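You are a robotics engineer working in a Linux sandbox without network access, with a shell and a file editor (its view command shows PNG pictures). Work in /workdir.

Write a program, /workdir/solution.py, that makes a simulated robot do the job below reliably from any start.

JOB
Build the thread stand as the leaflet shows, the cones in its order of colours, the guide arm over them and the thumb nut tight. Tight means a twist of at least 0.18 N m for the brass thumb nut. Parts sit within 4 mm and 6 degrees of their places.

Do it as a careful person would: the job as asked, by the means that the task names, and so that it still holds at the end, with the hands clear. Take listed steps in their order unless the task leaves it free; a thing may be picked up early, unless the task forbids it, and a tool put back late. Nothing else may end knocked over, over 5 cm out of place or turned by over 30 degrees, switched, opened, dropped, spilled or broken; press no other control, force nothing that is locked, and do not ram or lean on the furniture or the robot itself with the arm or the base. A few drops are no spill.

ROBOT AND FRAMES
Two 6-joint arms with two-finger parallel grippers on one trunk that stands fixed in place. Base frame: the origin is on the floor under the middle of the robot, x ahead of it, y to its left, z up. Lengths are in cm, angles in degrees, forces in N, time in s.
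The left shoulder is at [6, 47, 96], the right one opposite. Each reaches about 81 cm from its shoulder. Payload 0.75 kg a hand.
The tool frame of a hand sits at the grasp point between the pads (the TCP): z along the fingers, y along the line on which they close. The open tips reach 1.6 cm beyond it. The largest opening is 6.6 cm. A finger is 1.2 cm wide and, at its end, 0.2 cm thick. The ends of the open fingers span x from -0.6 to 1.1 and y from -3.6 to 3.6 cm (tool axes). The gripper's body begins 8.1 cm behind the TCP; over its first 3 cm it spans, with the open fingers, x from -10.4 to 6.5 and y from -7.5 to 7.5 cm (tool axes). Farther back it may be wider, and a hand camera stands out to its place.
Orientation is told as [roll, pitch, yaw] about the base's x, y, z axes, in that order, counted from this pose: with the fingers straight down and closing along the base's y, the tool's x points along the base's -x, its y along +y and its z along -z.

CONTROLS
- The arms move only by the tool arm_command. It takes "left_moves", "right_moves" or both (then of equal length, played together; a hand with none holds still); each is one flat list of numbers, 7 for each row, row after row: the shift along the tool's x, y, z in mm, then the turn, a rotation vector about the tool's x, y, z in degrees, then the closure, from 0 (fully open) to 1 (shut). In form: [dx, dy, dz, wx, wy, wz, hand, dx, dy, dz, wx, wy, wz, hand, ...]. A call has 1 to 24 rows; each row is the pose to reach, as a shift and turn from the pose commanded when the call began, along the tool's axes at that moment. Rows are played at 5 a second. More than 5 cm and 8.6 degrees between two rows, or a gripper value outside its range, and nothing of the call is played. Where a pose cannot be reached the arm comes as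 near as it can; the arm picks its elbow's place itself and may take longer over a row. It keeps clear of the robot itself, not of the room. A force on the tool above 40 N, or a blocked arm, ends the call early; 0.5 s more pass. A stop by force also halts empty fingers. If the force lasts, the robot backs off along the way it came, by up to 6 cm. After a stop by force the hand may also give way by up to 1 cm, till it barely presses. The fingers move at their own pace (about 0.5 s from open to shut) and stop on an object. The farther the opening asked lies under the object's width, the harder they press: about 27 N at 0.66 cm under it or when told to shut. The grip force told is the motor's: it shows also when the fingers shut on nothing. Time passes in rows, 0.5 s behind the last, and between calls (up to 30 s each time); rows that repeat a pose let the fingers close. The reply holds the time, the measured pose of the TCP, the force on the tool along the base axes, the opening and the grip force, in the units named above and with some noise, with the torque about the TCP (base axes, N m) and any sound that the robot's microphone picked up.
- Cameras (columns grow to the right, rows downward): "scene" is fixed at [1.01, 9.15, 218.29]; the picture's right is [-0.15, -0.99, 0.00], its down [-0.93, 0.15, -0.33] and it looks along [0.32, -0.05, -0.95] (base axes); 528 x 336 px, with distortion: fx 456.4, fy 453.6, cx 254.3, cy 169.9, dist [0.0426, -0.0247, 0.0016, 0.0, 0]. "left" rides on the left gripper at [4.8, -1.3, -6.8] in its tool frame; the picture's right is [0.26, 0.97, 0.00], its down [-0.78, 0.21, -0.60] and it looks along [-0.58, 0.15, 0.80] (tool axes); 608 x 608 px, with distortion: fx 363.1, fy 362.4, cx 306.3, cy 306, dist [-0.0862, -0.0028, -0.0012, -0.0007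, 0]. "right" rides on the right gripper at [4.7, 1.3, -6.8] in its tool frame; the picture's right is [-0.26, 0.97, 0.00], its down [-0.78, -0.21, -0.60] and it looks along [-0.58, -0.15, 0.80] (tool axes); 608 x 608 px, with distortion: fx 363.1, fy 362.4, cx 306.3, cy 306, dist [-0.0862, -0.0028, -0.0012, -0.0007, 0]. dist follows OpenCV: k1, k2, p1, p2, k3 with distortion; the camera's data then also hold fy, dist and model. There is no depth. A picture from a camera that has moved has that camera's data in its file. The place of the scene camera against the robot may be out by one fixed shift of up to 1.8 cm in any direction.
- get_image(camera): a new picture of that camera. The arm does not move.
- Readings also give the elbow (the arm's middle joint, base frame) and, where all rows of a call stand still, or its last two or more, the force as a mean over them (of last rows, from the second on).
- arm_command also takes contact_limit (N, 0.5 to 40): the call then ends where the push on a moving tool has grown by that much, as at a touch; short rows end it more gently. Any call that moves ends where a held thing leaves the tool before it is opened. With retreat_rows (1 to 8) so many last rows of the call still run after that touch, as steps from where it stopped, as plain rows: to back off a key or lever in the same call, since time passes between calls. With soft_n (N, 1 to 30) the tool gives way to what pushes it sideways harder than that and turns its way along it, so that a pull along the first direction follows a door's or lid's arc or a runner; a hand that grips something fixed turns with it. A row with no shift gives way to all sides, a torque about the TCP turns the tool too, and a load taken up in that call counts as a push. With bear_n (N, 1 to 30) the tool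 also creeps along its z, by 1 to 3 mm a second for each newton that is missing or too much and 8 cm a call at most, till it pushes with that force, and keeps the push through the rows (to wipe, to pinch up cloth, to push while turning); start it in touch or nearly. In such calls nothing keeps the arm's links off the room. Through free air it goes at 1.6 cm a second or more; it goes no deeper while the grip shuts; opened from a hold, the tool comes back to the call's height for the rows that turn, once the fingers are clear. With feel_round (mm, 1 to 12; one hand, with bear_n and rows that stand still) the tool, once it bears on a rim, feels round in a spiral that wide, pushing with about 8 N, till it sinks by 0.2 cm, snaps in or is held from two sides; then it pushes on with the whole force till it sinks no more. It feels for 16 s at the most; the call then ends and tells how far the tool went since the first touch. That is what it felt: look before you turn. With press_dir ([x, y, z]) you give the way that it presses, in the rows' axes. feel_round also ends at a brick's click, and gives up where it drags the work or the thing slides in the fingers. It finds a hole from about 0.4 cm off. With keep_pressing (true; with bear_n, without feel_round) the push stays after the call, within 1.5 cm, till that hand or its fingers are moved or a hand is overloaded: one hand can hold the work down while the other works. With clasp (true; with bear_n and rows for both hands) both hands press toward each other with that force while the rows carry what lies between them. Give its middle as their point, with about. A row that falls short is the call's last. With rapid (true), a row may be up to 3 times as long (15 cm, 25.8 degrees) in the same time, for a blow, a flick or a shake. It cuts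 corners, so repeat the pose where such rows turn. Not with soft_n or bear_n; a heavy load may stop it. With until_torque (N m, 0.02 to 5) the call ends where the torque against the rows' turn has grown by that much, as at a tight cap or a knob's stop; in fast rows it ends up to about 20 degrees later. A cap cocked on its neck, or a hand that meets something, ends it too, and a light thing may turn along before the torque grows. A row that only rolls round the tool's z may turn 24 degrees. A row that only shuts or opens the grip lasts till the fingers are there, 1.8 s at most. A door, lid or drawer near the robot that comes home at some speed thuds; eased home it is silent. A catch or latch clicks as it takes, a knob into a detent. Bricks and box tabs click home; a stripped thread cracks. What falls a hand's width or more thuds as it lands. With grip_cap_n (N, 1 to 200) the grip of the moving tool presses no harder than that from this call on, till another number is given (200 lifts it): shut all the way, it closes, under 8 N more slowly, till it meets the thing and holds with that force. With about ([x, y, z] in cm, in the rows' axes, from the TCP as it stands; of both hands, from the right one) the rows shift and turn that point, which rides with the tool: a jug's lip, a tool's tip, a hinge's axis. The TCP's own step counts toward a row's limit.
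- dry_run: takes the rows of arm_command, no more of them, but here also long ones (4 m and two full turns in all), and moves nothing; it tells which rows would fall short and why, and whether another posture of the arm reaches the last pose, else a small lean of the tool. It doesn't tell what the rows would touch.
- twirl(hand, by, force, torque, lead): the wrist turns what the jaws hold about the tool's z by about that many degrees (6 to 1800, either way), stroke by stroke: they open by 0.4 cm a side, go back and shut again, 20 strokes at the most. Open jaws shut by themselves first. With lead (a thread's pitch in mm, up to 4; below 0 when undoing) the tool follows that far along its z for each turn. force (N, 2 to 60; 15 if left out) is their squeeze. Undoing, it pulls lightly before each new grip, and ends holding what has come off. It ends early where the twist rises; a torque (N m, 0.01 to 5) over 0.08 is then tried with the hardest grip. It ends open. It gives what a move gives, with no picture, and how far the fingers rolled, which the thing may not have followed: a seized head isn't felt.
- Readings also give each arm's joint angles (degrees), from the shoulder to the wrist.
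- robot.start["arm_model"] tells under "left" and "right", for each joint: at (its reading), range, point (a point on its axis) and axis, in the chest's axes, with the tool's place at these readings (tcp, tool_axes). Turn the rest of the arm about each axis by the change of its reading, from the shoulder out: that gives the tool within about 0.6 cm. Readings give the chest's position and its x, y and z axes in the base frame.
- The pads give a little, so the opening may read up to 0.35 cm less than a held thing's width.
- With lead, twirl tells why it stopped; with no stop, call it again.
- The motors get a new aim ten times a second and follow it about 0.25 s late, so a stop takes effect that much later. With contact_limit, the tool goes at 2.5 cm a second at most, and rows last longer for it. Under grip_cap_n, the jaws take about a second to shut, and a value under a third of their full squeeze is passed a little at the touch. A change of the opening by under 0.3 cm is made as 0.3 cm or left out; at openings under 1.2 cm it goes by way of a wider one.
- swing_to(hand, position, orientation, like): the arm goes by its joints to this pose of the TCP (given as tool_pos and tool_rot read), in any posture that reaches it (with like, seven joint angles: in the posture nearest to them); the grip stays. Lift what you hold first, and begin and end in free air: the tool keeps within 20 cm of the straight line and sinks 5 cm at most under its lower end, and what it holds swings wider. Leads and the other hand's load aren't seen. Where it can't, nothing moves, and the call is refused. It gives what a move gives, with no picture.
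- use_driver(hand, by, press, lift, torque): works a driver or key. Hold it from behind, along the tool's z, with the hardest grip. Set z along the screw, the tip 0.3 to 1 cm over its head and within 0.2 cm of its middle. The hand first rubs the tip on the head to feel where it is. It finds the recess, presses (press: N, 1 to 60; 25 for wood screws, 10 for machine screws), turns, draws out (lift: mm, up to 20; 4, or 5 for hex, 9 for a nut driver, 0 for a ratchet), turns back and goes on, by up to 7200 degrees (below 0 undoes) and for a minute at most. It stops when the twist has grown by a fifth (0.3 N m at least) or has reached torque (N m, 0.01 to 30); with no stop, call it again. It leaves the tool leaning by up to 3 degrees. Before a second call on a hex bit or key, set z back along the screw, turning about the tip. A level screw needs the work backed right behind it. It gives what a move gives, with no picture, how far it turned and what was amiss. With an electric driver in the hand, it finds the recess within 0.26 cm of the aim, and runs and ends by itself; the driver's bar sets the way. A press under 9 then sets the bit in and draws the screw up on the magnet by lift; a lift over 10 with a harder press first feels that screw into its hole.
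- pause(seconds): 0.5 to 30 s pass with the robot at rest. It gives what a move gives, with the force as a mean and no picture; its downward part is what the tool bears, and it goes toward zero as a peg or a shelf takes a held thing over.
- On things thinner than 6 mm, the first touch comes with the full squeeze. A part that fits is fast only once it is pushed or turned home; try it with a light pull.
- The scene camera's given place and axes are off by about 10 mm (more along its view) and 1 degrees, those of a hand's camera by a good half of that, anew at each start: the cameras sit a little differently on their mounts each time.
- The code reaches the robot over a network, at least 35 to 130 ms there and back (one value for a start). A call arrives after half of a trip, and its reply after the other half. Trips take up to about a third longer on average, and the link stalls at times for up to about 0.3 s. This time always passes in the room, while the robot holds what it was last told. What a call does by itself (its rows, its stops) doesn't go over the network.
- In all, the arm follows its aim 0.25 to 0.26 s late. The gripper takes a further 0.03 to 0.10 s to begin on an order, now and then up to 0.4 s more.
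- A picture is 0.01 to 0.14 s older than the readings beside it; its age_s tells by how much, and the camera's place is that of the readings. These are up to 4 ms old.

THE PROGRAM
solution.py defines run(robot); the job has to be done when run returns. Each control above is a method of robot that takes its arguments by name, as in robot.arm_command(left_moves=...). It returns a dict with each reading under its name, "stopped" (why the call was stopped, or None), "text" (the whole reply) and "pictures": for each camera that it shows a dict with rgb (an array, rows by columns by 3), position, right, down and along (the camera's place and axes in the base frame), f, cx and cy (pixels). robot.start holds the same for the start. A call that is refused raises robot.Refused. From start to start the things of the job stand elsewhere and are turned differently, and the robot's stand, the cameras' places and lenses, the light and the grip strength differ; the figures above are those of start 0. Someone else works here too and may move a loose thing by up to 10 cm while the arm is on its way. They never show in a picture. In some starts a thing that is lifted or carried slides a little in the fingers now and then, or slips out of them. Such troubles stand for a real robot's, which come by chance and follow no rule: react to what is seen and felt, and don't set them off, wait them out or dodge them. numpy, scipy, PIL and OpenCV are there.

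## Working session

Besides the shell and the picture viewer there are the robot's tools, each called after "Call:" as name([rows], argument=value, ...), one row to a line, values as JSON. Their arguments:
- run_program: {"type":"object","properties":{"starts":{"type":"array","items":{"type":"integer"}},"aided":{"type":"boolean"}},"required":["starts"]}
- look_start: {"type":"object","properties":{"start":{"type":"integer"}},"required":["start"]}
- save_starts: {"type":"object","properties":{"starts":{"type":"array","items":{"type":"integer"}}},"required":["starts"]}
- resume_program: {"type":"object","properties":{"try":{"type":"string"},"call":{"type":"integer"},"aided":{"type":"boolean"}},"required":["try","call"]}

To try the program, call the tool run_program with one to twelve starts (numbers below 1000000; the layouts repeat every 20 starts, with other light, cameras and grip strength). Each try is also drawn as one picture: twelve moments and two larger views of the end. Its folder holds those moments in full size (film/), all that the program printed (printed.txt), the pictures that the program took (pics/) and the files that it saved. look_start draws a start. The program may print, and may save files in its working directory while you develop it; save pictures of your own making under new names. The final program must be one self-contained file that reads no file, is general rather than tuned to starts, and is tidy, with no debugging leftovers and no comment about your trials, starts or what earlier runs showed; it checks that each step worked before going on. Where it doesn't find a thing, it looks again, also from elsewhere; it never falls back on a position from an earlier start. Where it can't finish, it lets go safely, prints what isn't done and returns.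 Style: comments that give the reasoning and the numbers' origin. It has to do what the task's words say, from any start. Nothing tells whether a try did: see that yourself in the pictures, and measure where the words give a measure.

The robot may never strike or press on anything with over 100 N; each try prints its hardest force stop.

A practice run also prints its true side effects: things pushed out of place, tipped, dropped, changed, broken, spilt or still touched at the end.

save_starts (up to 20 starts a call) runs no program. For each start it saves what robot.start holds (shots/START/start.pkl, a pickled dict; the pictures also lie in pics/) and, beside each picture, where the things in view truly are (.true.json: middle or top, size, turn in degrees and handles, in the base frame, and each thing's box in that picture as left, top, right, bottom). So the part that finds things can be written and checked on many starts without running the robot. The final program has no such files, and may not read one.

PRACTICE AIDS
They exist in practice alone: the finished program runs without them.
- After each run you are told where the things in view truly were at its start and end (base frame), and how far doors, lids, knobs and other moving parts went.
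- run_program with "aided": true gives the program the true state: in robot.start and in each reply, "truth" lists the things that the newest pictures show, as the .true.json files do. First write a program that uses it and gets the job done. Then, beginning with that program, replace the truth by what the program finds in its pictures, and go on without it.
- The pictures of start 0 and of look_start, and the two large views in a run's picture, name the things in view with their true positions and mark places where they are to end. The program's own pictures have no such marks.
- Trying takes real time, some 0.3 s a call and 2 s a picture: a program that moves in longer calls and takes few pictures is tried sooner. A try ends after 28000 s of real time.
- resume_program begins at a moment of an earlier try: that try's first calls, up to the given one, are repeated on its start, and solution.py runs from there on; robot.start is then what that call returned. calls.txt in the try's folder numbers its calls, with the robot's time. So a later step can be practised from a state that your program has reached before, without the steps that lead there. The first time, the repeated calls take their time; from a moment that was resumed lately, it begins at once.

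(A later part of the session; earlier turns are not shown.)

```bash
cd /workdir; cat src/e_scene.py src/f_arm.py
```

```text
# ---------------------------------------------------------------------------------------------
# The scene: finding things, and keeping track of them from picture to picture
# ---------------------------------------------------------------------------------------------

CELL = 0.4  # cm; the maps of the bench cover what the arms can reach in front of the robot
GRID = np.stack(np.meshgrid(np.arange(18, 86, CELL), np.arange(-66, 60, CELL), indexing="ij"), -1)
# For each kind that is found by its colour: how many there are, and the height at which it is widest.
SOUGHT = {BASE: (1, 1.0), RACK: (1, 2.2), CONE: (3, 4.0), DISH: (3, 0.5), SLEEVE: (3, 1.6), GUIDE: (1, 0.8), NUT: (1, 0.9)}
# How far a fitted outline may be off because the model is simpler than the thing (cm, degrees).
ROUGHNESS = {LEAFLET: spread(0.06, 0.15), CONE: spread(0.05, 0.4), RACK: spread(0.04, 0.2)}
FINE = spread(0.015, 0.08)


def footprint(kind, yaw, grow=0.0):
    """The kind's solids from above as a mask on the grid's cells, with its origin in the middle."""
    half = int((np.linalg.norm(kind.shape.points[:, :2], axis=1).max() + 2.5) / CELL)
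    cells = np.stack(np.meshgrid(*[np.arange(-half, half + 1) * CELL] * 2, indexing="ij"), -1) @ rz(yaw)[:2, :2]
    gaps = [np.linalg.norm(np.maximum(np.abs(cells - frame[:2, 3]) - size[:2], 0), axis=2) - size[3] for frame, size in kind.solids]
    return (np.min(gaps, 0) <= grow).astype(np.float32)


class Shot:
    """A picture with the arm that took it, and what it showed."""

    def __init__(self, arm, view):
        self.arm, self.view, self.fits = arm, view, {}
        self.seen, self.missed = set(), set()

    @property
    def camera(self):
        return self.arm.tool @ self.arm.camera_seat()

    def pixels(self, points):
        return self.view.lens.project(apply(inv(self.camera), points))


class Scene:
    def __init__(self, belief, arms):
        self.belief, self.arms, self.things = belief, arms, []
        self.rng = np.random.default_rng(0)
        self.bench_colour = {}
        self.bare = np.zeros(GRID.shape[:2], bool)  # cells that have been seen as bare bench
        heights = np.ix_([arm.slot.start + 8 for arm in arms], [arm.slot.start + 8 for arm in arms])
        belief.cov[heights] += BENCH_HEIGHT_DOUBT ** 2

    def all(self, kind):
        return [thing for thing in self.things if thing.kind is kind]

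    def one(self, kind):
        return max(self.all(kind), key=lambda thing: thing.sightings, default=None)

    def count(self, kind):
        """How many things of a kind are accounted for: seated, in a hand, or there when last looked at."""
        return sum(bool(thing.seat or thing.holder or not thing.misses) for thing in self.all(kind))

    def add(self, kind, place, doubt, link=None):
        self.things.append(Thing(self.belief, kind, place, doubt, link))
        return self.things[-1]

    def unknown_solids(self):
        """What isn't modelled is given a wide berth: the wall behind the leaflet, and the gear that lies
        beyond the rack's end, which is lower than 12 cm."""
        leaflet, rack, solids = self.one(LEAFLET), self.one(RACK), []
        if leaflet:
            solids.append(cuboid(21, 60, -150, 150, 0, 100, pose(None, leaflet.place[:3, 3])))
        if rack:
            solids.append(cuboid(5, 40, -80, -19, 0, 12, pose(None, rack.place[:3, 3])))
        return solids

    def screens(self, shot, but=None):
        """All that can hide a thing. Margins cover what is rough in the hands' shapes and places."""
        screens = [(thing.kind.shape, thing.world, 0.03) for thing in self.things if thing is not but]
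        for arm in self.arms:
            own = arm is shot.arm
            screens += [(shape, place, 0.08 if own else 0.35) for shape, place in arm.fingers(arm.tool)]
            screens += [] if own else [(HAND, arm.tool, 0.5)]
        return screens

    def develop(self, arm, picture):
        """Make a shot of a picture: find the bench's colour in it, and mask the fingers."""
        arm.read_at(camera_pose(picture) @ inv(arm.seat), arm.q)
        shot = Shot(arm, View(picture))
        view = shot.view
        ground = ring(GRID[::4, ::4].reshape(-1, 2), 0)
        ground = ground[(ground[:, 0] > 25) & (ground[:, 0] < 60) & (np.abs(ground[:, 1]) < 35)]
        ground = ground[view.inside(shot.pixels(ground))]
        ground = ground[~hidden_by(self.screens(shot), shot.camera[:3, 3], ground)]
        if len(ground) > 30:
            colours = pick(view.rgb, shot.pixels(ground)[None])[0]
            colours = colours[(colours.min(1) > 0.75 * colours.max(1)) & (colours.min(1) > 60)]
            if len(colours) > 30:
                self.bench_colour[arm] = np.median(colours, 0)
        view.bench_colour = self.bench_colour.get(arm, view.bench_colour)
        if arm.seatings < 3 and arm.width > 6:
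            arm.seatings += self.seat_camera(shot)
            view.maps.clear()
        for shape, place in arm.fingers(arm.tool):
            for _, _, corners in shape.pieces:
                between = np.vstack([corners + s * (np.roll(corners, 4, 0) - corners) for s in (0, 0.25, 0.5)])
                cv2.fillConvexPoly(view.free, cv2.convexHull(shot.pixels(apply(place, between)).astype(np.int32)), 0)
        view.free = cv2.erode(view.free, np.ones((7, 7)))
        return shot

    def fit(self, shot, frame, shape, paint, screens, roughness):
        """Fit a shape at `frame`; gives the fit and a function that takes it into the belief."""
        camera = shot.camera

        def relation():
            (place, slope), (now, camera_slope) = frame(), shot.arm.camera_frame()
            return camera @ inv(now) @ place, slope - carried(camera_slope, place[:3, 3] - now[:3, 3])

        place, slope = relation()
        fit = Fit(shot.view, camera, shape, paint, place, slope @ self.belief.cov @ slope.T + roughness, screens, self.rng)

        def accept():
            damping = np.linalg.inv(np.eye(6) + fit.information @ roughness)
            self.belief.absorb(relation, fit.place, damping @ fit.information, damping @ fit.pull)

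        return fit, accept

    def seat_camera(self, shot):
        """The open fingers, in the camera's own picture, tell how it sits on the hand."""
        shape = Shape()
        for tip, side in zip(FINGER_TIPS, (1, -1)):
            shape.loft(np.reshape(tip.pieces[0][2], (2, 4, 3)) + [0, side * shot.arm.width / 2, 0], skip=(0,))
        fit, accept = self.fit(shot, shot.arm.frame, shape, "black", [], spread(0.06, 0.4))
        shot.fits["fingers"] = fit
        if fit.support > 0.6 and fit.contrast > 0.6:
            accept()
            return True
        return False

    def measure(self, shot, thing, strict=False):
        """Look for a thing where it is expected. A thing that is new has to show more plainly."""
        kind = thing.kind
        fit, accept = self.fit(shot, thing.frame, kind.shape, kind.paint, self.screens(shot, thing), ROUGHNESS.get(kind, FINE))
        shot.fits[thing] = fit
        if strict:
            plain = fit.support > 0.55 and fit.contrast > (0.3 if kind is LEAFLET else 0.45) and fit.share > 0.55
        else:
            plain = fit.support > 0.5 or (fit.support > 0.4 and (fit.contrast > 0.4 or not kind.paint))
        if plain and fit.surprise < 5 and (fit.blur < 8 or fit.share > 0.3):
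            accept()
            shot.seen.add(thing)
            thing.sightings, thing.misses = thing.sightings + 1, 0
            return True
        if fit.in_view and fit.share > 0.55:
            shot.missed.add(thing)
            thing.misses += 1
        return False

    def track(self, shot):
        """Big fixed things go first: they pin the camera down, which narrows the search for the rest."""
        order = {BASE: 0, RACK: 1, LEAFLET: 3, SPINDLE: 4, MAST: 4}
        for thing in sorted(self.things, key=lambda thing: order.get(thing.kind, 2)):
            self.measure(shot, thing)

    def from_above(self, shot, height, image):
        """An image laid onto the level plane at a height, and where that plane is in plain view."""
        px = shot.pixels(np.dstack([GRID, np.full(GRID.shape[:2], height)]))
        return pick(image, px), pick(shot.view.free, px) * shot.view.inside(px)

    def guesses(self, shot, kind):
        """Poses at which a patch of the kind's colour has about its footprint, the best first."""
        height = SOUGHT[kind][1]
        paint, clear = self.from_above(shot, height, shot.view.paint(kind.paint))
        cells = np.argwhere(clear * paint > 0.2)
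        known = [(thing.kind.shape, thing.world, 0.3) for thing in self.things if thing.seat or thing.holder or not thing.misses]
        taken = cells[hidden_by(known, shot.camera[:3, 3], ring(GRID[tuple(cells.T)], height))]
        clear[tuple(taken.T)] = 0
        evidence = (2 * paint - 1) * clear
        yaws = np.arange(0, kind.symmetry or 1, 6)
        scores = []
        for yaw in yaws:
            inner, outer = footprint(kind, yaw, -0.3 * (not kind.symmetry)), footprint(kind, yaw, 2.2) - footprint(kind, yaw, 0.9)
            scores.append(cv2.filter2D(evidence, -1, 0.6 * inner / inner.sum() - 0.4 * outer / outer.sum(), borderType=cv2.BORDER_CONSTANT))
        scores, found = np.array(scores), []
        while len(found) < SOUGHT[kind][0] + 3 and scores.max() > 0.4:
            k, i, j = np.unravel_index(scores.argmax(), scores.shape)
            found.append(pose(rz(yaws[k]), [*GRID[i, j], 0]))
            near = np.linalg.norm(GRID - GRID[i, j], axis=2) < max(kind.shape.radius * 0.8, 2)
            scores[np.abs(wrapped(yaws - yaws[k])) < 40] *= ~near
        return found

    def discover(self, shot, kind):
        """Add the things of a kind that this picture shows and that aren't known yet."""
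        for guess in self.guesses(shot, kind):
            if self.count(kind) >= SOUGHT[kind][0]:
                break
            # The guess was made through this camera, so it shares the camera's errors.
            camera, slope = shot.arm.camera_frame()
            link = carried(slope, guess[:3, 3] - camera[:3, 3])
            ray = guess[:3, 3] - camera[:3, 3]
            link[:2] -= np.outer(ray[:2] / ray[2], link[2])
            link[2:5] = 0
            link[5] *= bool(kind.symmetry)
            reach = 0.4 + 0.2 * kind.shape.radius
            thing = self.add(kind, guess, spread([reach, reach, 0.01], [0.1, 0.1, 5 * bool(kind.symmetry)]), link)
            if not self.measure(shot, thing, strict=True):
                self.things.remove(thing)
                shot.missed.discard(thing)

    def map_bench(self, shot):
        """Note where the picture shows bare bench: grey, and neither much lighter nor darker than the rest."""
        tone, clear = self.from_above(shot, 0.0, shot.view.balanced())
        self.bare |= (clear > 0.9) & (np.ptp(tone, axis=2) < 0.09) & (tone.mean(2) > -0.35) & (tone.mean(2) < 0.12)

    def take_in(self, shot):
        """All that is done with any picture: track what is known, and look for what is missing."""
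        self.track(shot)
        for kind, (count, _) in SOUGHT.items():
            if (kind is BASE or self.all(BASE)) and self.count(kind) < count:
                self.discover(shot, kind)
            if kind is BASE and self.all(BASE) and not self.all(LEAFLET):
                # The leaflet stands behind the base, facing the robot.
                place, link = self.one(BASE).frame(pose(None, [11, 0, 0]))
                leaflet = self.add(LEAFLET, place, spread([2.5, 6, 0.01], [0.1, 0.1, 2.5]), link)
                if not self.measure(shot, leaflet, strict=True):
                    self.things.remove(leaflet)
        for kind, (count, _) in SOUGHT.items():
            # Where a thing has turned up elsewhere, the one that was missed is gone from its old place.
            for thing in sorted(self.all(kind), key=lambda thing: (not (thing.seat or thing.holder), thing.misses))[count:]:
                self.things.remove(thing)
        if self.all(BASE):
            self.map_bench(shot)


# ---------------------------------------------------------------------------------------------
# Moving an arm. The joints are soft and stick, so commands are worked out joint by joint.
# ---------------------------------------------------------------------------------------------

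class Trouble(Exception):
    """A step didn't go as planned; whoever catches it looks again and starts that step anew."""


class Slipped(Trouble):
    pass


OPEN = 6.6  # the largest opening


class Arm(ArmModel):
    def __init__(self, job, side):
        super().__init__(job.belief, job.robot.start, side)
        self.job, self.load, self.load_width = job, None, 0.0
        self.bias = np.zeros((2, 6))  # what this arm's friction adds to band(), going down and going up
        self.way = np.zeros(6)  # the direction in which each joint last moved
        self.command, self.synced, self.closure = self.q + self.band(self.q, self.way), False, 0.0

    def band(self, q, way):
        """How far the command has to lead each joint (degrees) to move it `way`: gravity's sag and friction,
        as fitted to the readings of free moves. The shoulder's band alone is over 2 cm wide at the tool."""
        lever = self.kin.levers(q)
        sag = np.array([0, -0.07, -0.12, 0, -0.05, 0]) - np.array([0, 1.19, 0.36, 5.5, 2.5, 0]) * lever
        friction = np.array([0.15, 0.55 + 0.58 * abs(lever[1]), 0.42, 0.22, 0.25, 0.25])
        return sag + way * friction + self.bias[(way > 0).astype(int), np.arange(6)] * np.abs(way)

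    def learn(self, before, free):
        """After a free move, what the joints that moved lag their command by is their band."""
        moved = (np.abs(self.q - before) > 0.15) & (np.sign(self.q - before) == self.way)
        miss = np.where(moved, self.command - self.q - self.band(self.q, self.way), 0)
        if not self.synced:
            self.command = self.command - miss
        elif free and abs(self.q[4]) > 8 and np.abs(miss).max() < 1:
            self.bias[(self.way > 0).astype(int), np.arange(6)] += 0.4 * miss

    def play(self, commands, closures=None, **options):
        """Run through joint commands, a row each, and give the reply."""
        closures = [self.closure] * len(commands) if closures is None else closures
        for first in range(0, len(commands), 24):
            start, rows = self.kin.forward(self.command), []
            for command, closure in list(zip(commands, closures))[first:first + 24]:
                step = inv(start) @ self.kin.forward(command)
                rows += [*step[:3, 3] * 10, *rotvec(step[:3, :3]) / DEG, closure]
            self.closure = closure
            reply = self.job.call("arm_command", **{self.side + "_moves": [float(v) for v in rows]}, **options)
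            self.command = command
            if reply["stopped"]:
                self.stopped(reply)
        return reply

    def stopped(self, reply):
        """A call that ends early leaves the command near where the tool is; the next swing sets it anew."""
        self.command, self.synced = self.q + self.band(self.q, self.way), False
        if self.load and self.width < self.load_width - 0.5:
            raise Slipped(f"the {self.load.kind.name} slipped out of the {self.side} hand")
        raise Trouble(f"the {self.side} arm was stopped: {reply['stopped']}")

    def follow(self, poses, free=True, rest=1):
        """Lead the tool through true poses, one a row. A joint that has to turn round first gets a row in
        which only its command crosses the band, so that all joints start together and the path is straight."""
        before, path = self.q, [self.q]
        for T in poses:
            path.append(self.joints_for(T, path[-1]))
            if path[-1] is None or np.abs(path[-1] - path[-2]).max() > 20:
                raise Trouble(f"the {self.side} arm can't follow the path")
        path, commands, command, way = np.array(path), [], self.command.copy(), self.way.copy()
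        anchor = path[0].copy()  # where each joint is held by friction
        for k in range(1, len(path)):
            ahead = path[min(k + 2, len(path) - 1)] - anchor
            moving = np.abs(ahead) > 0.025
            turned = moving & (np.sign(ahead) != way)
            way = np.where(moving, np.sign(ahead), way)
            if turned[1]:
                commands.append(np.where(moving, anchor + self.band(anchor, 0.9 * way), command))
            command = np.where(moving, path[k] + self.band(path[k], way), command)
            anchor = np.where(moving, way * np.maximum(way * path[k], way * anchor), anchor)
            commands.append(command)
        self.way = way
        reply = self.play(commands + commands[-1:] * rest)
        self.learn(before, free)
        return reply

    def line(self, goal, speed=8.0, **options):
        """Go straight to a true pose at `speed` cm a second."""
        start = self.tool
        twist = twist_between(start, goal)
        rows = math.ceil(max(np.linalg.norm(twist[:3]) / (speed / 5), np.linalg.norm(twist[3:]) / (4 * DEG), 1))
        return self.follow([nudged(start, twist * k / rows) for k in range(1, rows + 1)], **options)

    def miss(self, goal, point=(0, 0, 0)):
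        """The twist that still parts the tool from a goal, told at a point of the tool's frame."""
        at = pose(None, point)
        return twist_between(self.tool @ at, goal @ at)

    def settle(self, goal, within=0.1, point=(0, 0, 0), speed=8.0, tries=4):
        """Go to a pose, and correct by the readings. Height counts less: it is the loosest and matters least."""
        for _ in range(tries):
            self.line(goal, speed)
            if np.linalg.norm(self.miss(goal, point) * [1, 1, 0.4, 8, 8, 8]) < within:
                return True
        return False

    def swing_command(self, q, start):
        way = np.where(np.abs(q - start) > 0.05, np.sign(q - start), self.way)
        return q + self.band(q, way), way

    def swing(self, q):
        before = self.q
        command, way = self.swing_command(q, before)
        T = self.kin.forward(command)
        try:
            reply = self.job.call("swing_to", hand=self.side, position=T[:3, 3].tolist(), orientation=to_rpy(T[:3, :3]).tolist(),
                                  like=np.insert(command, 2, 0).tolist())
        except self.job.robot.Refused as refusal:
            raise Trouble(f"the {self.side} arm can't swing there: {refusal}")
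        self.command, self.way, self.synced = command, way, True
        if reply["stopped"]:
            self.stopped(reply)
        self.learn(before, False)

    def set_opening(self, width, **options):
        """The fingers take 0.5 s for their whole way and may start 0.5 s late: three rows and the call's tail."""
        closure = float(np.clip(1 - width / OPEN, 0, 1))
        if abs(closure - self.closure) > 0.01:
            self.play([self.command] * 3, [closure] * 3, **options)
```

```bash
cd /workdir; cat src/g_room.py src/h_plan.py
```

```text
# ---------------------------------------------------------------------------------------------
# Clearance: the arm as balls (x, y, z, radius), everything else as upright rounded boxes
# ---------------------------------------------------------------------------------------------

def block_balls(x0, x1, y0, y1, z0, z1):
    low, high = np.array([x0, y0, z0]), np.array([x1, y1, z1])
    inset = (high - low).min() / 2
    rows = [np.linspace(a + inset, b - inset, math.ceil((b - a - 2 * inset) / inset - 1e-6) + 1) for a, b in zip(low, high)]
    return [(*centre, 1.2 * inset) for centre in itertools.product(*rows)]


def finger_balls():
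    """Rows of balls across the finger, which tapers to an edge 1 cm wide and 0.17 cm thick."""
    balls = []
    for z in (1.5, 1.05, 0.5, -0.15, -0.9, -1.8, -2.8, -4.0, -5.3, -6.8):
        x0, x1, y0, y1 = (np.interp(z, [-8.1, -5.5, 1.65], v) for v in ([-1.9, -2.7, -0.16], [1.9, 2.7, 0.83], [0.3, 0.4, 0], [2.8, 3.1, 0.17]))
        r = (y1 - y0) / 2
        balls += [(x, y0 + r, z, r + 0.03) for x in np.linspace(x0 + 0.8 * r, x1 - 0.8 * r, 4)]
    return np.array(balls)


FINGER_BALLS = finger_balls()
BODY_BALLS = np.array([ball for block in HAND_BLOCKS for ball in block_balls(*block)])
LINK_RADIUS = 4.2  # of the arm's links with their motors


def hand_balls(tool, width):
    """The balls of the fingers, then those of the hand's body."""
    finger = FINGER_BALLS + [0, width / 2, 0, 0]
    balls = np.vstack([finger, finger * [1, -1, 1, 1], BODY_BALLS])
    return np.c_[apply(tool, balls[:, :3]), balls[:, 3]]


def link_balls(arm, q):
    """The tool's pose, and the balls of the forearm and the upper arm's far half."""
    tool, points, _ = arm.kin.chain(q + arm.errors[arm.ZEROS])
    shoulder, elbow, wrist = apply(arm.mount(), points[[1, 2, 4]])
    centres = np.vstack([np.linspace(wrist, elbow, 7), np.linspace(elbow, shoulder, 7)[1:4]])
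    return arm.mount() @ tool, np.c_[centres, np.full(len(centres), LINK_RADIUS)]


def arm_balls(arm, q, width):
    """A coarse stand-in for a whole arm, for the other one to keep clear of."""
    tool, links = link_balls(arm, q)
    return np.vstack([hand_balls(tool, width)[3::4], hand_balls(tool, width)[2 * len(FINGER_BALLS):], links])


class Room:
    """What an arm has to keep clear of. Gaps are given less the margin that each sort of neighbour needs."""
    TRUNK = cuboid(-25, 12, -62, 62, -BENCH_HEIGHT, 14)  # the robot's own stand, below the shoulders

    def __init__(self, scene, but=(), balls=None):
        solids = [(thing.world @ frame, size) for thing in scene.things if thing not in but and not thing.holder
                  for frame, size in thing.kind.solids]
        solids += scene.unknown_solids() + [self.TRUNK]
        back = np.array([inv(frame) for frame, _ in solids])
        self.turn, self.shift = back[:, :3, :3].reshape(-1, 3), back[:, :3, 3]
        self.size, self.balls = np.array([size for _, size in solids], float), balls

    def distances(self, balls):
        """From each ball to the nearest solid."""
        local = np.abs((balls[:, :3] @ self.turn.T).reshape(len(balls), -1, 3) + self.shift) - self.size[:, :3]
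        x, y, z = local[..., 0], local[..., 1], local[..., 2]
        side = np.hypot(np.maximum(x, 0), np.maximum(y, 0)) + np.minimum(np.maximum(x, y), 0) - self.size[:, 3]
        return (np.hypot(np.maximum(side, 0), np.maximum(z, 0)) + np.minimum(np.maximum(side, z), 0)).min(1) - balls[:, 3]

    def gap(self, arm, q, width, load=None, tips_low=False):
        """The least room left round the arm and its load, given as points in the tool's frame."""
        tool, links = link_balls(arm, q)
        balls = np.vstack([hand_balls(tool, width), links] + ([] if load is None else [np.c_[apply(tool, load), np.full(len(load), 0.2)]]))
        floor = balls[:, 2] - balls[:, 3]
        body = slice(2 * len(FINGER_BALLS), 2 * len(FINGER_BALLS) + len(BODY_BALLS) + len(links))
        gaps = np.minimum(self.distances(balls), np.inf if tips_low else floor)
        # The body is known less well than the fingers, and swings wider for the same error.
        gaps[body] = np.minimum(gaps[body], floor[body]) - 0.4
        gap = gaps.min()
        if self.balls is not None:  # 2.5 cm between the arms keeps the robot's own guard from stepping in
            mine = balls[::2]
            gap = min(gap, (np.linalg.norm(mine[:, None, :3] - self.balls[:, :3], axis=2) - mine[:, 3:] - self.balls[:, 3]).min() - 2.5)
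        return gap


def allowed(arm, q):
    """Inside the joints' ranges with room for the bands, and not so stretched that the elbow loses its say."""
    return q is not None and q[2] > 17 and (q > arm.kin.range[:, 0] + 4).all() and (q < arm.kin.range[:, 1] - 4).all()


def outline_points(thing):
    points = thing.kind.shape.points
    return apply(thing.place, points[::max(len(points) // 90, 1)])


def route(arm, goal, room, rng):
    """Joint waypoints to `goal` with 2 cm to spare (less only near tight ends), or None."""
    load = outline_points(arm.load) if arm.load else None
    start = arm.q

    def gap(q):
        return room.gap(arm, q, arm.width, load)

    ends = [(arm.true_pose(q)[:3, 3], gap(q)) for q in (start, goal)]

    def clear(a, b):
        first = arm.command if a is start else a + arm.band(a, np.sign(a - start))
        last, way = arm.swing_command(b, a)
        steps = math.ceil(np.abs((b - a) * [1, 1, 0.8, 0.3, 0.35, 0.2]).max() / 1.5) + 1
        for s in sorted(np.arange(1, steps) / steps, key=lambda s: abs(s - 0.5)):
            # Friction holds a joint until its command has crossed the band.
            q = first + s * (last - first) - (last - b)
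            q = np.where((q - a) * way > 0, q, a)
            here = arm.true_pose(q)[:3, 3]
            if gap(q) < min([2.0] + [0.75 * end_gap + 0.25 * np.linalg.norm(here - end) - 0.05 for end, end_gap in ends]):
                return False
        return True

    def lifted(q, height):
        T = arm.true_pose(q)
        for back in (0, 4, 8, 14):
            via = arm.joints_for(pose(T[:3, :3], T[:3, 3] + UP * height - back * unit((T[:3, 3] - arm.kin.shoulder) * [1, 1, 0])), q)
            if allowed(arm, via):
                return via
        return q

    options = [[]] + [[lifted((start + goal) / 2, h)] for h in (5, 10, 16)]
    for a, b in sorted(itertools.product((0, 4, 9, 16, 24), repeat=2), key=sum)[1:]:
        options.append([lifted(q, h) for q, h in ((start, a), (goal, b)) if h])
    for _ in range(60):
        middle = (start + goal) / 2 + rng.normal([0, -15, 5, 0, 0, 0], [18, 12, 18, 10, 15, 10])
        if allowed(arm, middle):
            options.append([lifted(start, rng.uniform(2, 14)), middle, lifted(goal, rng.uniform(2, 14))])
    for vias in options:
        path = [start] + vias + [goal]
        if all(gap(via) > 0.5 for via in vias) and all(clear(a, b) for a, b in zip(path, path[1:])):
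            return path[1:]
    return None


# ---------------------------------------------------------------------------------------------
# Planning: which arm takes a part, by what grip, with what tilt and heading
# ---------------------------------------------------------------------------------------------

PAD = np.array([0.33, 0.0, 1.0])  # middle of the pads' ends in the tool's frame, 0.65 cm behind the tips
SLACK = 1.5  # how much wider than a part the fingers open round it


class Grip:
    """The pads' place on a part, its width there, and the hand's heading against the part (None: any)."""

    def __init__(self, point, width, facing=None, cost=0.0):
        self.point, self.width, self.facing, self.cost = np.array(point, float), width, facing, cost

    def tool(self, place, heading, tilt):
        R = grip_axes(heading, tilt)
        return pose(R, apply(place, self.point) - R @ PAD)


# The finger tips stay 0.3 cm above whatever lies under them. Tall parts are taken near the top, from
# where they hang straight; the guide arm as near to its hub and to its weight's middle as reach allows.
GRIPS = {
    SPINDLE: [Grip((0, 0, 8.2), 0.8)],
    DISH: [Grip((0, 0, 1.35), 2.0)],
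    SLEEVE: [Grip((0, 0, 2.1), 2.95)],
    CONE: [Grip((0, 0, 7.4), 4.4)],
    NUT: [Grip((0, 0, 1.1), 2.74)],
    MAST: [Grip((0, 0, 17.6), 1.2, 0), Grip((0, 0, 20.1), 0.78, 0, 0.5)] + [Grip((0, 0, 21.5), 0.58, f, 2.0) for f in (30, 45, 60)],
    GUIDE: [Grip((-3.3, 0, 1.05), 1.2, f) for f in (0, 180)] + [Grip((0, 0, 1.2), 2.4, f, 0.3) for f in (0, 180)]
    + [Grip((-SOCKET_X, y, 1.05), 1.4, f, 0.5 + 0.15 * abs(y)) for y in (-5, -2.2, 2.2, 5) for f in (90, -90)],
}
TILTS = (0, 10, 20, 28, 36, 43, 50, 56, 64, 72)


class Seat:
    """Where a part is to go: `height` up the axis of a frame on its parent (of the room, without one).
    Its foot meets the parent at `entry`; `needs` are things that it may touch."""

    def __init__(self, parent, frame, height, entry, needs=()):
        self.parent, self.frame, self.height, self.entry, self.needs = parent, frame, height, entry, needs

    def at(self, height):
        return (self.parent.world if self.parent else np.eye(4)) @ self.frame @ pose(None, UP * height)

    @property
    def place(self):
        return self.at(self.height)


class Stance:
    """A way to come straight down on a place with a grip."""

    def __init__(self, arm, grip, heading, tilt, joints, cost):
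        self.arm, self.grip, self.heading, self.tilt, self.joints, self.cost = arm, grip, heading, tilt, joints, cost


def stance(arm, room, grip, place, heading, tilt, rise):
    """Judge one way to stand over a place, from the grip itself up to `rise`; None if it won't do."""
    tool, joints = grip.tool(place, heading, tilt), []
    for height in np.linspace(0, rise, math.ceil(rise / 3) + 1):
        joints.append(arm.joints_for(raised(tool, height), joints[-1] if joints else None))
        if not allowed(arm, joints[-1]):
            return None
    joints = np.array(joints)
    straight, stretch = np.abs(joints[:, 4]).min(), joints[:, 2].min()
    # With the wrist nearly straight, two of its joints would have to whirl to keep the tool's axes.
    if straight < 9 or np.abs(np.diff(joints, axis=0)).max() > 22:
        return None
    gap = np.inf
    for q in joints:
        gap = min(gap, room.gap(arm, q, grip.width + SLACK, tips_low=True))
        if gap < 0.15:
            return None
    cost = (tilt / 45) ** 2 + 3 * max(1.3 - gap, 0) ** 2 + max(30 - stretch, 0) / 12 + max(20 - straight, 0) / 12
    return Stance(arm, grip, heading, tilt, joints, cost + np.abs(joints[0, [3, 5]]).sum() / 250)


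def best_stance(arm, room, kind, grip, place, tilt, rise, turns=None):
    if grip.facing is None:
        headings = bearing(place[:3, 3] - arm.kin.shoulder) + (np.arange(-100, 101, 12.5) if turns is None else np.array(turns))
    else:
        headings = bearing(place[:3, 0]) + grip.facing + np.arange(0, 360, kind.symmetry)
    options = (stance(arm, room, grip, place, heading, tilt, rise) for heading in headings)
    return min(filter(None, options), key=lambda option: option.cost, default=None)


def stances(arms, room, kind, place, rise):
    """The best stance over a place for each arm, grip and tilt that has one."""
    found = {}
    for arm, grip, tilt in itertools.product(arms, GRIPS[kind], TILTS):
        found[arm, grip, tilt] = best_stance(arm, room, kind, grip, place, tilt, rise)
    return {key: option for key, option in found.items() if option}


def best_carry(taking, giving):
    """The cheapest pair of stances that share arm, grip and tilt, so that the part stays upright."""
    pairs = [(taking[key].cost + giving[key].cost + key[1].cost, taking[key], giving[key]) for key in taking if key in giving]
    return min(pairs, key=lambda pair: pair[0], default=(np.inf, None, None))


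def approach_height(kind, grip):
    """How far above its grip the hand waits, with the finger tips 2.8 cm over the part."""
    return kind.height - grip.point[2] + 3.5
```

```bash
cd /workdir; cat src/i_job.py src/j_build.py dev/dbg.py dev/m1.py dev/mk.sh dev/lib.py
```

```text
# ---------------------------------------------------------------------------------------------
# The robot's skills: looking, travelling, taking a part and putting it on its seat
# ---------------------------------------------------------------------------------------------

# Tool poses of the left arm (x, y, z, heading, tilt), mirrored for the right one. They are high enough to
# clear anything in the kit, cover the bench between them, and differ enough to show the joints' errors.
LOOKOUTS = [(33, 8, 34, -10, -8), (36, 10, 30, -12, 20), (28, 24, 32, -40, 5), (32, 27, 36, 5, -12), (48, 30, 35, 0, -5),
            (50, 24, 33, -85, -10)]
PARKING = (22, 34, 34, -25, 0)


def loose_in_hand(thing, grip, slide, turn):
    """The doubt of a held part: it can slide between the pads and turn about their axis, but hardly else."""
    lever = carried(np.eye(6), -thing.place[:3, :3] @ grip.point)
    return lever @ spread([slide, 0.03 + slide / 6, slide], [0.3 + turn / 6, turn, 0.3 + turn / 6]) @ lever.T


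class Hands:
    def __init__(self, robot):
        self.robot, self.belief, self.rng = robot, Belief(), np.random.default_rng(1)
        self.arms = [Arm(self, "left"), Arm(self, "right")]
        self.scene = Scene(self.belief, self.arms)

    def call(self, control, **arguments):
        reply = getattr(self.robot, control)(**arguments)
        for arm in self.arms:
            arm.take_readings(reply)
        return reply

    def other(self, arm):
        return self.arms[arm is self.arms[0]]

    def look(self, *arms):
        """All pictures are taken before any is worked on, since the joints creep meanwhile."""
        arms = [arm for arm in arms if arm]
        pictures = [self.robot.get_image(camera=arm.side)["pictures"][arm.side] for arm in arms]
        shots = [self.scene.develop(arm, picture) for arm, picture in zip(arms, pictures)]
        for shot in shots:
            self.scene.take_in(shot)
        return shots

    def sees(self, thing, *arms):
        return any(thing in shot.seen for shot in self.look(*arms))

    def posture(self, arm, x, y, z, heading, tilt):
        side = 1 if arm.side == "left" else -1
        return arm.joints_for(pose(grip_axes(side * heading, tilt), [x, side * y, z]))

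    def room_for(self, arm, but=()):
        other = self.other(arm)
        return Room(self.scene, but, arm_balls(other, other.q, other.width))

    def travel(self, arm, q, ask_for_room=True):
        if not allowed(arm, q):
            raise Trouble(f"the {arm.side} arm doesn't reach there")
        path = route(arm, q, self.room_for(arm), self.rng)
        if path is None and ask_for_room and not self.other(arm).load:
            self.park(self.other(arm), False)
            path = route(arm, q, self.room_for(arm), self.rng)
        if path is None:
            raise Trouble(f"no clear way for the {arm.side} arm")
        for waypoint in path:
            if np.abs(waypoint - arm.q).max() > 0.3 or not arm.synced:
                arm.swing(waypoint)

    def park(self, arm, ask_for_room=True):
        self.travel(arm, self.posture(arm, *PARKING), ask_for_room)

    def viewpoints(self, arm, targets, room, across=None, distances=(19, 25, 33), screens=()):
        """Postures from which the arm's camera sees the target points, the best first. Seen at a right
        angle to the direction `across`, they show just what another camera can't tell: the depth."""
        middle, found = np.mean(targets, 0), []
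        radial = bearing(middle - arm.kin.shoulder)
        for heading, dip, distance in itertools.product(radial + np.arange(-75, 76, 15), (12, 25, 40, 60), distances):
            # The camera looks 36 degrees above the fingers; the targets go 10 degrees below its axis,
            # where the fingers hide nothing.
            R = grip_axes(heading, 90 - dip - 36 + 10)
            ray = rz(bearing(R @ arm.seat[:3, 2])) @ rot([0, dip * DEG, 0])[:, 0]
            eye = middle - distance * ray
            q = arm.joints_for(pose(R, eye - R @ arm.seat[:3, 3]))
            if allowed(arm, q):
                cost = distance / 15 + abs(dip - 28) / 60 + abs(heading - radial) / 200
                cost += 0 if across is None else 2.5 * abs(ray @ unit(across))
                found.append((cost + 8 * hidden_by(screens, eye, np.array(targets)).mean(), q))
        found.sort(key=lambda option: option[0])
        return (q for _, q in found if room.gap(arm, q, OPEN) > 2)

    def look_at(self, arm, targets, skip=0, **options):
        screens = [(thing.kind.shape, thing.world, 0.2) for thing in self.scene.things
                   if np.linalg.norm(thing.world[:2, 3] - np.mean(targets, 0)[:2]) > 1.5]
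        for q in itertools.islice(self.viewpoints(arm, targets, self.room_for(arm), screens=screens, **options), skip, skip + 6):
            try:
                self.travel(arm, q)
            except Trouble:
                continue
            arm.set_opening(OPEN)
            return self.look(arm)[0]
        return None

    def post_watcher(self, thing, seat, taking, giving):
        """Put the idle arm where it sees the part meet its seat from the side, out of the working arm's way."""
        arm, watcher = giving.arm, self.other(giving.arm)
        postures = [*taking.joints[[0, -1]], *giving.joints[[0, -1]]]
        room = Room(self.scene, (), np.vstack([arm_balls(arm, q, 4.0) for q in postures]))
        tool = giving.grip.tool(seat.at(seat.entry), giving.heading, giving.tilt)
        targets = [seat.at(seat.entry + h)[:3, 3] for h in (-1.5, 0, 0.8)]
        screens = [(HAND, tool, 0.5)] + [(other.kind.shape, other.world, 0.2) for other in self.scene.things
                                         if other is not thing and other is not seat.parent and other not in seat.needs]
        across = targets[1] - apply(tool, arm.seat[:3, 3])
        for q in itertools.islice(self.viewpoints(watcher, targets, room, across, screens=screens), 4):
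            try:
                self.travel(watcher, q)
            except Trouble:
                continue
            watcher.set_opening(OPEN)
            return watcher
        self.park(watcher)
        return None

    def take(self, thing, stance, lift):
        """Come down on a part, looking again on the way in case it has been moved, grip it and lift it."""
        arm, grip, kind = stance.arm, stance.grip, thing.kind
        planned = thing.place.copy()

        def goal(height):
            turned = wrapped(bearing(thing.place[:3, 0]) - bearing(planned[:3, 0])) if kind.symmetry else 0
            return raised(grip.tool(thing.place, stance.heading + turned, stance.tilt), height)

        def check(doubt):
            if not thing.seat:
                thing.loosen(spread([doubt, doubt, 0], [0, 0, 5 * doubt * bool(kind.symmetry)]))
            if not self.sees(thing, arm) or np.linalg.norm(thing.place[:2, 3] - planned[:2, 3]) > 0.8:
                raise Trouble(f"the {kind.name} isn't where it was")

        top = approach_height(kind, grip)
        self.travel(arm, arm.joints_for(goal(top)))
        arm.set_opening(min(grip.width + SLACK, OPEN))
        check(0.15)
        arm.line(goal(top - 2.2))
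        check(0.03)
        arm.settle(goal(0), 0.15, PAD, speed=5)
        check(0.03)
        if np.linalg.norm(arm.miss(goal(0), PAD)[:3]) > 0.2:
            arm.settle(goal(0), 0.15, PAD)
        arm.set_opening(0)
        # The pads give by up to 0.35 cm.
        if not grip.width - 0.55 < arm.width < grip.width + 0.3:
            raise Trouble(f"the fingers shut to {arm.width:.1f} cm on the {kind.name}")
        held = inv(arm.tool) @ thing.place
        held[1, 3] -= apply(held, grip.point)[1]
        thing.place, thing.holder, thing.seat, arm.load, arm.load_width, arm.grip = held, arm, None, thing, arm.width, grip
        self.belief.renew(thing.slot, loose_in_hand(thing, grip, 0.1, 1.5))
        arm.line(raised(arm.tool, lift), speed=5, free=False)
        self.check_load(arm)

    def check_load(self, arm, watcher=None, slide=0.03, turn=0.4):
        """Measure how the part sits in the hand; if it has slid, search farther round."""
        thing = arm.load
        if arm.width < arm.load_width - 0.5:
            raise Slipped(f"the {thing.kind.name} slipped out of the {arm.side} hand")
        for slide, turn in ((slide, turn), (0.3, 4), (0.7, 10)):
            thing.loosen(loose_in_hand(thing, arm.grip, slide, turn))
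            shots = self.look(arm, watcher)
            if all(thing not in shot.missed for shot in shots) and any(thing in shot.seen for shot in shots):
                return
        if not any(thing in shot.seen for shot in shots):
            raise Trouble(f"the {thing.kind.name} can't be made out in the {arm.side} hand")

    def tool_over(self, seat, stance, height):
        """The tool's pose that puts the part in hand on the seat's axis, turned as the stance has it."""
        thing, target = stance.arm.load, seat.at(height)
        turned = target[:3, :3].T @ grip_axes(stance.heading, stance.tilt) @ thing.place[:3, :3]
        yaw = math.degrees(math.atan2(turned[1, 0] - turned[0, 1], turned[0, 0] + turned[1, 1]))
        if thing.kind.symmetry:
            yaw -= wrapped(yaw, thing.kind.symmetry)
        return target @ pose(rz(yaw)) @ inv(thing.place)

    def offset(self, thing, seat):
        """A part's foot in the seat's frame, and the angle between their axes."""
        relative = inv(seat.at(0)) @ thing.world
        return relative[:3, 3], angle(relative[:3, 2], UP)

    def line_up(self, seat, stance, watcher, height, within):
        arm = stance.arm
        for _ in range(5):
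            arm.settle(self.tool_over(seat, stance, height), within, arm.load.place[:3, 3], speed=4, tries=3)
            self.check_load(arm, watcher)
            foot, lean = self.offset(arm.load, seat)
            if np.linalg.norm(foot[:2]) < within and lean < 1.2:
                return

    def enter(self, seat, stance, watcher):
        """Thread the part onto its seat. The arm gives about 1 cm for 7 N, so a miss only presses lightly."""
        arm, thing = stance.arm, stance.arm.load
        depth = min(0.9, seat.entry - seat.height)
        for _ in range(6):
            self.line_up(seat, stance, watcher, seat.entry + 0.45, 0.06)
            arm.line(self.tool_over(seat, stance, seat.entry - depth), speed=2, free=False)
            self.check_load(arm, watcher, 0.1, 1)
            if self.offset(thing, seat)[0][2] < seat.entry - 0.4 * depth:
                return
            arm.line(self.tool_over(seat, stance, seat.entry + 0.9), speed=3, free=False)
        raise Trouble(f"the {thing.kind.name} won't go onto its seat")

    def let_go(self, arm, opening, doubt):
        thing = arm.load
        arm.load = None
        arm.set_opening(min(opening, OPEN))
        place, link = thing.frame()
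        thing.place, thing.holder = place, None
        self.belief.renew(thing.slot, doubt, link)

    def put(self, seat, stance, watcher):
        arm, thing = stance.arm, stance.arm.load
        self.travel(arm, arm.joints_for(self.tool_over(seat, stance, seat.entry + 2)))
        self.check_load(arm, watcher, 0.08, 1)
        if seat.parent:
            self.enter(seat, stance, watcher)
        arm.line(self.tool_over(seat, stance, seat.height - 0.2), speed=4, free=False)
        self.check_load(arm, watcher, 0.1, 1)
        self.let_go(arm, stance.grip.width + SLACK, spread([0.1, 0.1, 0.15], [1, 1, 1 * bool(thing.kind.symmetry)]))
        thing.seat = seat if seat.parent else None
        arm.line(raised(arm.tool, max(approach_height(thing.kind, stance.grip), seat.entry - seat.height + 2)), speed=8)
        self.look(arm, watcher)


# ---------------------------------------------------------------------------------------------
# The job
# ---------------------------------------------------------------------------------------------

IN_A_HOLE = spread([0.03, 0.03, 0.03], [0.6, 0.6, 0])  # 0.3 mm of play over a hole 2.6 cm deep


class Job(Hands):
    def survey(self):
        for arm in self.arms:
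            arm.line(raised(arm.tool, max(33 - arm.tool[2, 3], 0.5)))
        self.park(self.arms[1])
        for arm in self.arms:
            for lookout in LOOKOUTS:
                self.travel(arm, self.posture(arm, *lookout))
                self.look(arm)
            self.park(arm)

    def stock_rack(self):
        """The rack looks the same from both ends; the mast, which towers over one of them, tells them apart."""
        rack = self.scene.one(RACK)
        arm = min(self.arms, key=lambda arm: np.linalg.norm(rack.place[:3, 3] - arm.kin.shoulder))
        for skip in range(0, 12, 3):
            shot = self.look_at(arm, [apply(rack.place, [0, y, 11]) for y in (-7, 7)], skip, distances=(30,), across=rack.place[:3, 1])
            supports = []
            for yaw in (0, 180):
                def frame():
                    return rack.frame(pose(rz(yaw)) @ pose(None, [0, RACK_MAST, HOLE_FLOOR]))
                supports.append(self.scene.fit(shot, frame, MAST.shape, None, self.scene.screens(shot), IN_A_HOLE)[0].support)
            if max(supports) > 0.45 and np.ptp(supports) > 0.12:
                break
        else:
            raise Trouble("the mast isn't to be seen in the rack")
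        rack.place = rack.place @ pose(rz(180 * np.argmax(supports)))
        for kind, y in [(SPINDLE, y) for y in RACK_SPINDLES] + [(MAST, RACK_MAST)]:
            seat = Seat(rack, pose(None, [0, y, 0]), HOLE_FLOOR, RACK_TOP)
            place, link = rack.frame(seat.frame @ pose(None, UP * seat.height))
            thing = self.scene.add(kind, place, IN_A_HOLE + spread(0, [0, 0, 1.5 * bool(kind.symmetry)]), link)
            thing.seat = seat
            self.scene.measure(shot, thing)

    def plan(self, thing, seat):
        kind = thing.kind
        rise = max(approach_height(kind, grip) for grip in GRIPS[kind])
        taking = stances(self.arms, Room(self.scene, [thing]), kind, thing.place, rise)
        giving = stances(self.arms, Room(self.scene, [thing, *seat.needs]), kind, seat.place, max(rise, seat.entry - seat.height + 2))
        return best_carry(taking, giving)

    def carry(self, thing, seat, taking, giving):
        watcher = self.post_watcher(thing, seat, taking, giving)
        self.take(thing, taking, 3 + (thing.seat.entry - thing.seat.height if thing.seat else 1))
        self.put(seat, giving, watcher)


import pickle, time, traceback, os
np.set_printoptions(precision=2, suppress=True, linewidth=200)
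LOG = open("dbg.txt", "w")
def say(*a): print(*a, file=LOG, flush=True)
class Rec:
    def __init__(self, robot):
        self._r = robot; self.start = robot.start; self.Refused = robot.Refused; self.pics = 0
        self.log = [("start", {}, self._strip(robot.start))]
    def _strip(self, r):
        r = dict(r)
        if r.get("pictures"): r["pictures"] = {c: {k: v for k, v in p.items() if k != "rgb"} for c, p in r["pictures"].items()}
        return r
    def __getattr__(self, name):
        f = getattr(self._r, name)
        def call(**kw):
            try: r = f(**kw)
            except self.Refused as e:
                self.log.append((name, kw, {"refused": str(e)})); say("REFUSED", name, e); raise
            self.log.append((name, kw, self._strip(r)))
            if r.get("stopped"): say("STOPPED", r["stopped"])
            snd = [l for l in r.get("text", "").splitlines() if "sound" in l.lower() or "heard" in l.lower()]
            if snd: say("SOUND", snd)
            return r
        return call
REC = [None]
def nth(): return len(REC[0].log) - 1
def wrap(cls, name, before=None, after=None):
    f = getattr(cls, name)
    def g(self, *a, **k):
        if before: before(self, *a, **k)
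        try: r = f(self, *a, **k)
        except Trouble as e:
            if not getattr(e, "told", 0): e.told = 1; say("TROUBLE in", name, nth(), type(e).__name__, e)
            raise
        if after: after(self, r, *a, **k)
        return r
    setattr(cls, name, g)
def tag(t): return t if isinstance(t, str) else t.kind.name[:4] + str(t.slot.start // 6 - 8)
def dbg_overlay(shot):
    im = shot.view.rgb.astype(np.uint8)
    for t, f in shot.fits.items():
        if not hasattr(f, "edges"): continue
        ok = t in shot.seen or t == "fingers"
        for p, s in list(zip(f.edges.motion(f.place)[0], f.edges.support))[::2]:
            cv2.circle(im, tuple(np.round(p * 8).astype(int)), 5, ((0, 255, 0) if s > .4 else (255, 0, 0)) if ok else (0, 120, 255), -1, cv2.LINE_AA, 3)
    return np.ascontiguousarray(im[::-1, ::-1, ::-1])
SHOTS = [0]
def after_take_in(sc, r, shot):
    SHOTS[0] += 1; cv2.imwrite("o%03d.jpg" % SHOTS[0], dbg_overlay(shot), [cv2.IMWRITE_JPEG_QUALITY, 88])
    say("    o%d %s" % (SHOTS[0], shot.arm.side[0]), " ".join("%s%s %.2f/%.2f/%.0f/%.1f" % ("+" if t in shot.seen else "-", tag(t), f.support, f.contrast, f.blur, getattr(f, "surprise", 9))
        for t, f in shot.fits.items() if t != "fingers" and f.in_view and t in sc.things and (t.holder or t in shot.missed or (t in shot.seen and f.surprise > 3.5))))
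wrap(Scene, "take_in", after=after_take_in)
def state(arm):
    r = [l[2] for l in REC[0].log[-4:] if "clock" in l[2] and arm.side + "_width" in l[2]]
    r = r[-1] if r else None
    return "" if r is None else "t%.0f F%s M%s w%.2f g%.0f" % (r["clock"], r[arm.side + "_wrist_force"], r[arm.side + "_torque"], r[arm.side + "_width"], r[arm.side + "_grasp_force"])
def after_line(arm, r, goal, *a, **k):
    m = arm.miss(goal, arm.load.place[:3, 3] if arm.load else PAD); say("   #%d line %s z%.1f miss" % (nth(), arm.side[0], goal[2, 3]), m[:3], m[3:] / DEG, state(arm))
wrap(Arm, "line", after=after_line)
wrap(Arm, "swing", after=lambda arm, r, q: say("   #%d swing %s" % (nth(), arm.side[0]), np.round(q), "miss", arm.q - q))
wrap(Arm, "set_opening", after=lambda arm, r, w, **k: say("   #%d open %s %.1f" % (nth(), arm.side[0], w), state(arm)))
def after_check(job, r, arm, *a, **k):
    t = arm.load; ax = t.place[:3, 2]
    say("   held", apply(t.place, arm.grip.point), "pitch %.1f roll %.1f" % (math.degrees(math.atan2(-ax[0], -ax[2])), math.degrees(math.asin(ax[1]))), "sd", np.sqrt(np.diag(job.belief.cov)[t.slot][:3]))
wrap(Hands, "check_load", after=after_check)
wrap(Hands, "offset", after=lambda job, r, t, s: say("   offset", r[0], "lean %.1f" % r[1], "yaw %.1f" % wrapped(bearing((inv(s.at(0)) @ t.world)[:3, 0]), t.kind.symmetry or 1e-9), "entry %.2f height %.2f" % (s.entry, s.height)))
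wrap(Hands, "take", before=lambda job, t, s, *a, **k: say("TAKE #%d" % nth(), tag(t), t.place[:3, 3], s.arm.side, "tilt", s.tilt, "heading %.0f" % s.heading, "grip", s.grip.point, "cost %.1f" % s.cost, "cpu %.0f" % time.process_time()))
wrap(Hands, "put", before=lambda job, seat, s, w, *a, **k: say("PUT #%d" % nth(), seat.place[:3, 3], "heading %.0f" % s.heading, "cost %.1f" % s.cost, "watcher", bool(w)))
for _n in ("enter", "travel"): wrap(Hands, _n)
def run(robot):
    REC[0] = Rec(robot)
    try: main(REC[0])
    except Exception: say(traceback.format_exc()); print(traceback.format_exc()[-600:])
    finally:
        pickle.dump(REC[0].log, open("log.pkl", "wb")); say("END calls", nth(), "pics", SHOTS[0], "cpu %.0f" % time.process_time())
def main(robot):
    job = Job(robot); job.survey(); job.stock_rack(); sc = job.scene; base = sc.one(BASE)
    spindles = []
    for y, t in zip((PITCH, 0, -PITCH), sc.all(SPINDLE)):
        seat = Seat(base, pose(None, [0, y, 0]), HOLE_FLOOR, BOSS_TOP)
        c, a, b = job.plan(t, seat); job.carry(t, seat, a, b); job.offset(t, seat); spindles.append(t)
    sp = spindles[1]; needs = [sp]
    for kind, h in ((DISH, 2.6), (SLEEVE, 4.2), (CONE, 2.85)):
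        seat = Seat(sp, np.eye(4), h, SPINDLE_TOP, list(needs))
        (c, a, b), t = min(((job.plan(t, seat), t) for t in sc.all(kind)), key=lambda o: o[0][0])
        job.carry(t, seat, a, b); job.offset(t, seat); needs.append(t)
#!/bin/bash
cat /workdir/src/*.py /workdir/dev/dbg.py /workdir/dev/$1.py > /workdir/solution.py; python -m py_compile /workdir/solution.py
import glob,pickle,os,sys,time,json
from PIL import Image
SRC=sorted(glob.glob('/workdir/src/*.py'))
for _f in SRC: exec(compile(open(_f).read(),_f,'exec'))
from mont import mont
np.set_printoptions(precision=2,suppress=True,linewidth=170)
def rundir(tag): return sorted(glob.glob(f'/workdir/runs/{tag}'+('' if 'start' in tag else '*')))[0]
def load(tag):
    d=rundir(tag); log=pickle.load(open(d+'/log.pkl','rb'))
    files=sorted(glob.glob(d+'/pics/*.png'),key=lambda f:int(os.path.basename(f).split('_')[0]))
    files=[f for f in files if not os.path.basename(f).startswith('000')]; k=0
    for c in log[0][2].get('pictures',{}): log[0][2]['pictures'][c]['file']=f'{d}/pics/000_{c}.png'
    for name,kw,r in log[1:]:
        for c,p in (r.get('pictures') or {}).items():
            if k<len(files): p['file']=files[k]
            k+=1
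    return log
def withrgb(p):
    p=dict(p); p['rgb']=np.array(Image.open(p['file']).convert('RGB')); return p
def overlay(shot,scale=1,crop=None,extra=()):
    im=cv2.resize(shot.view.rgb.astype(np.uint8),None,fx=scale,fy=scale,interpolation=cv2.INTER_CUBIC)
    for t,f in shot.fits.items():
        if not hasattr(f,'edges'): continue
        ok=t in shot.seen or t=='fingers'
        for p,s in zip(f.edges.motion(f.place)[0],f.edges.support):
            cv2.circle(im,tuple(np.round(((p+.5)*scale-.5)*8).astype(int)),6,((0,255,0) if s>.4 else (255,0,0)) if ok else (0,120,255),-1,cv2.LINE_AA,3)
    for P,c in extra:
        for p in shot.pixels(P): cv2.circle(im,tuple(np.round(((p+.5)*scale-.5)*8).astype(int)),6,c,-1,cv2.LINE_AA,3)
    im=im[::-1,::-1]
    if crop: im=im[int(crop[1]*scale):int(crop[3]*scale),int(crop[0]*scale):int(crop[2]*scale)]
    return np.ascontiguousarray(im)
NAMES={'spindle':SPINDLE,'cone dish':DISH,'tapered sleeve':SLEEVE,'overlock cone':CONE,'square mast':MAST,'brass thumb nut':NUT,'thread guide arm':GUIDE,'thread stand leaflet':LEAFLET}
def truth_places(truth):
    out=[]
    for t in truth:
        if t['name'] not in NAMES: continue
        k=NAMES[t['name']]; c=np.array(t['centre'][:2]+[t['foot_top_z'][0]-74]); R=np.eye(3)
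        if k is GUIDE: R=rz(t['yaw']+90); c=c+R@[2.75,0,0]
        if k is LEAFLET: R=rz(t['yaw']+90); c=c-R@[9.65,0,0]
        out.append((k,pose(R,c)))
        if k is MAST: out+=[(BASE,pose(None,c+[-5.5,34.5,-.6])),(RACK,pose(None,c+[0,7,-.6]))]
    return out
```

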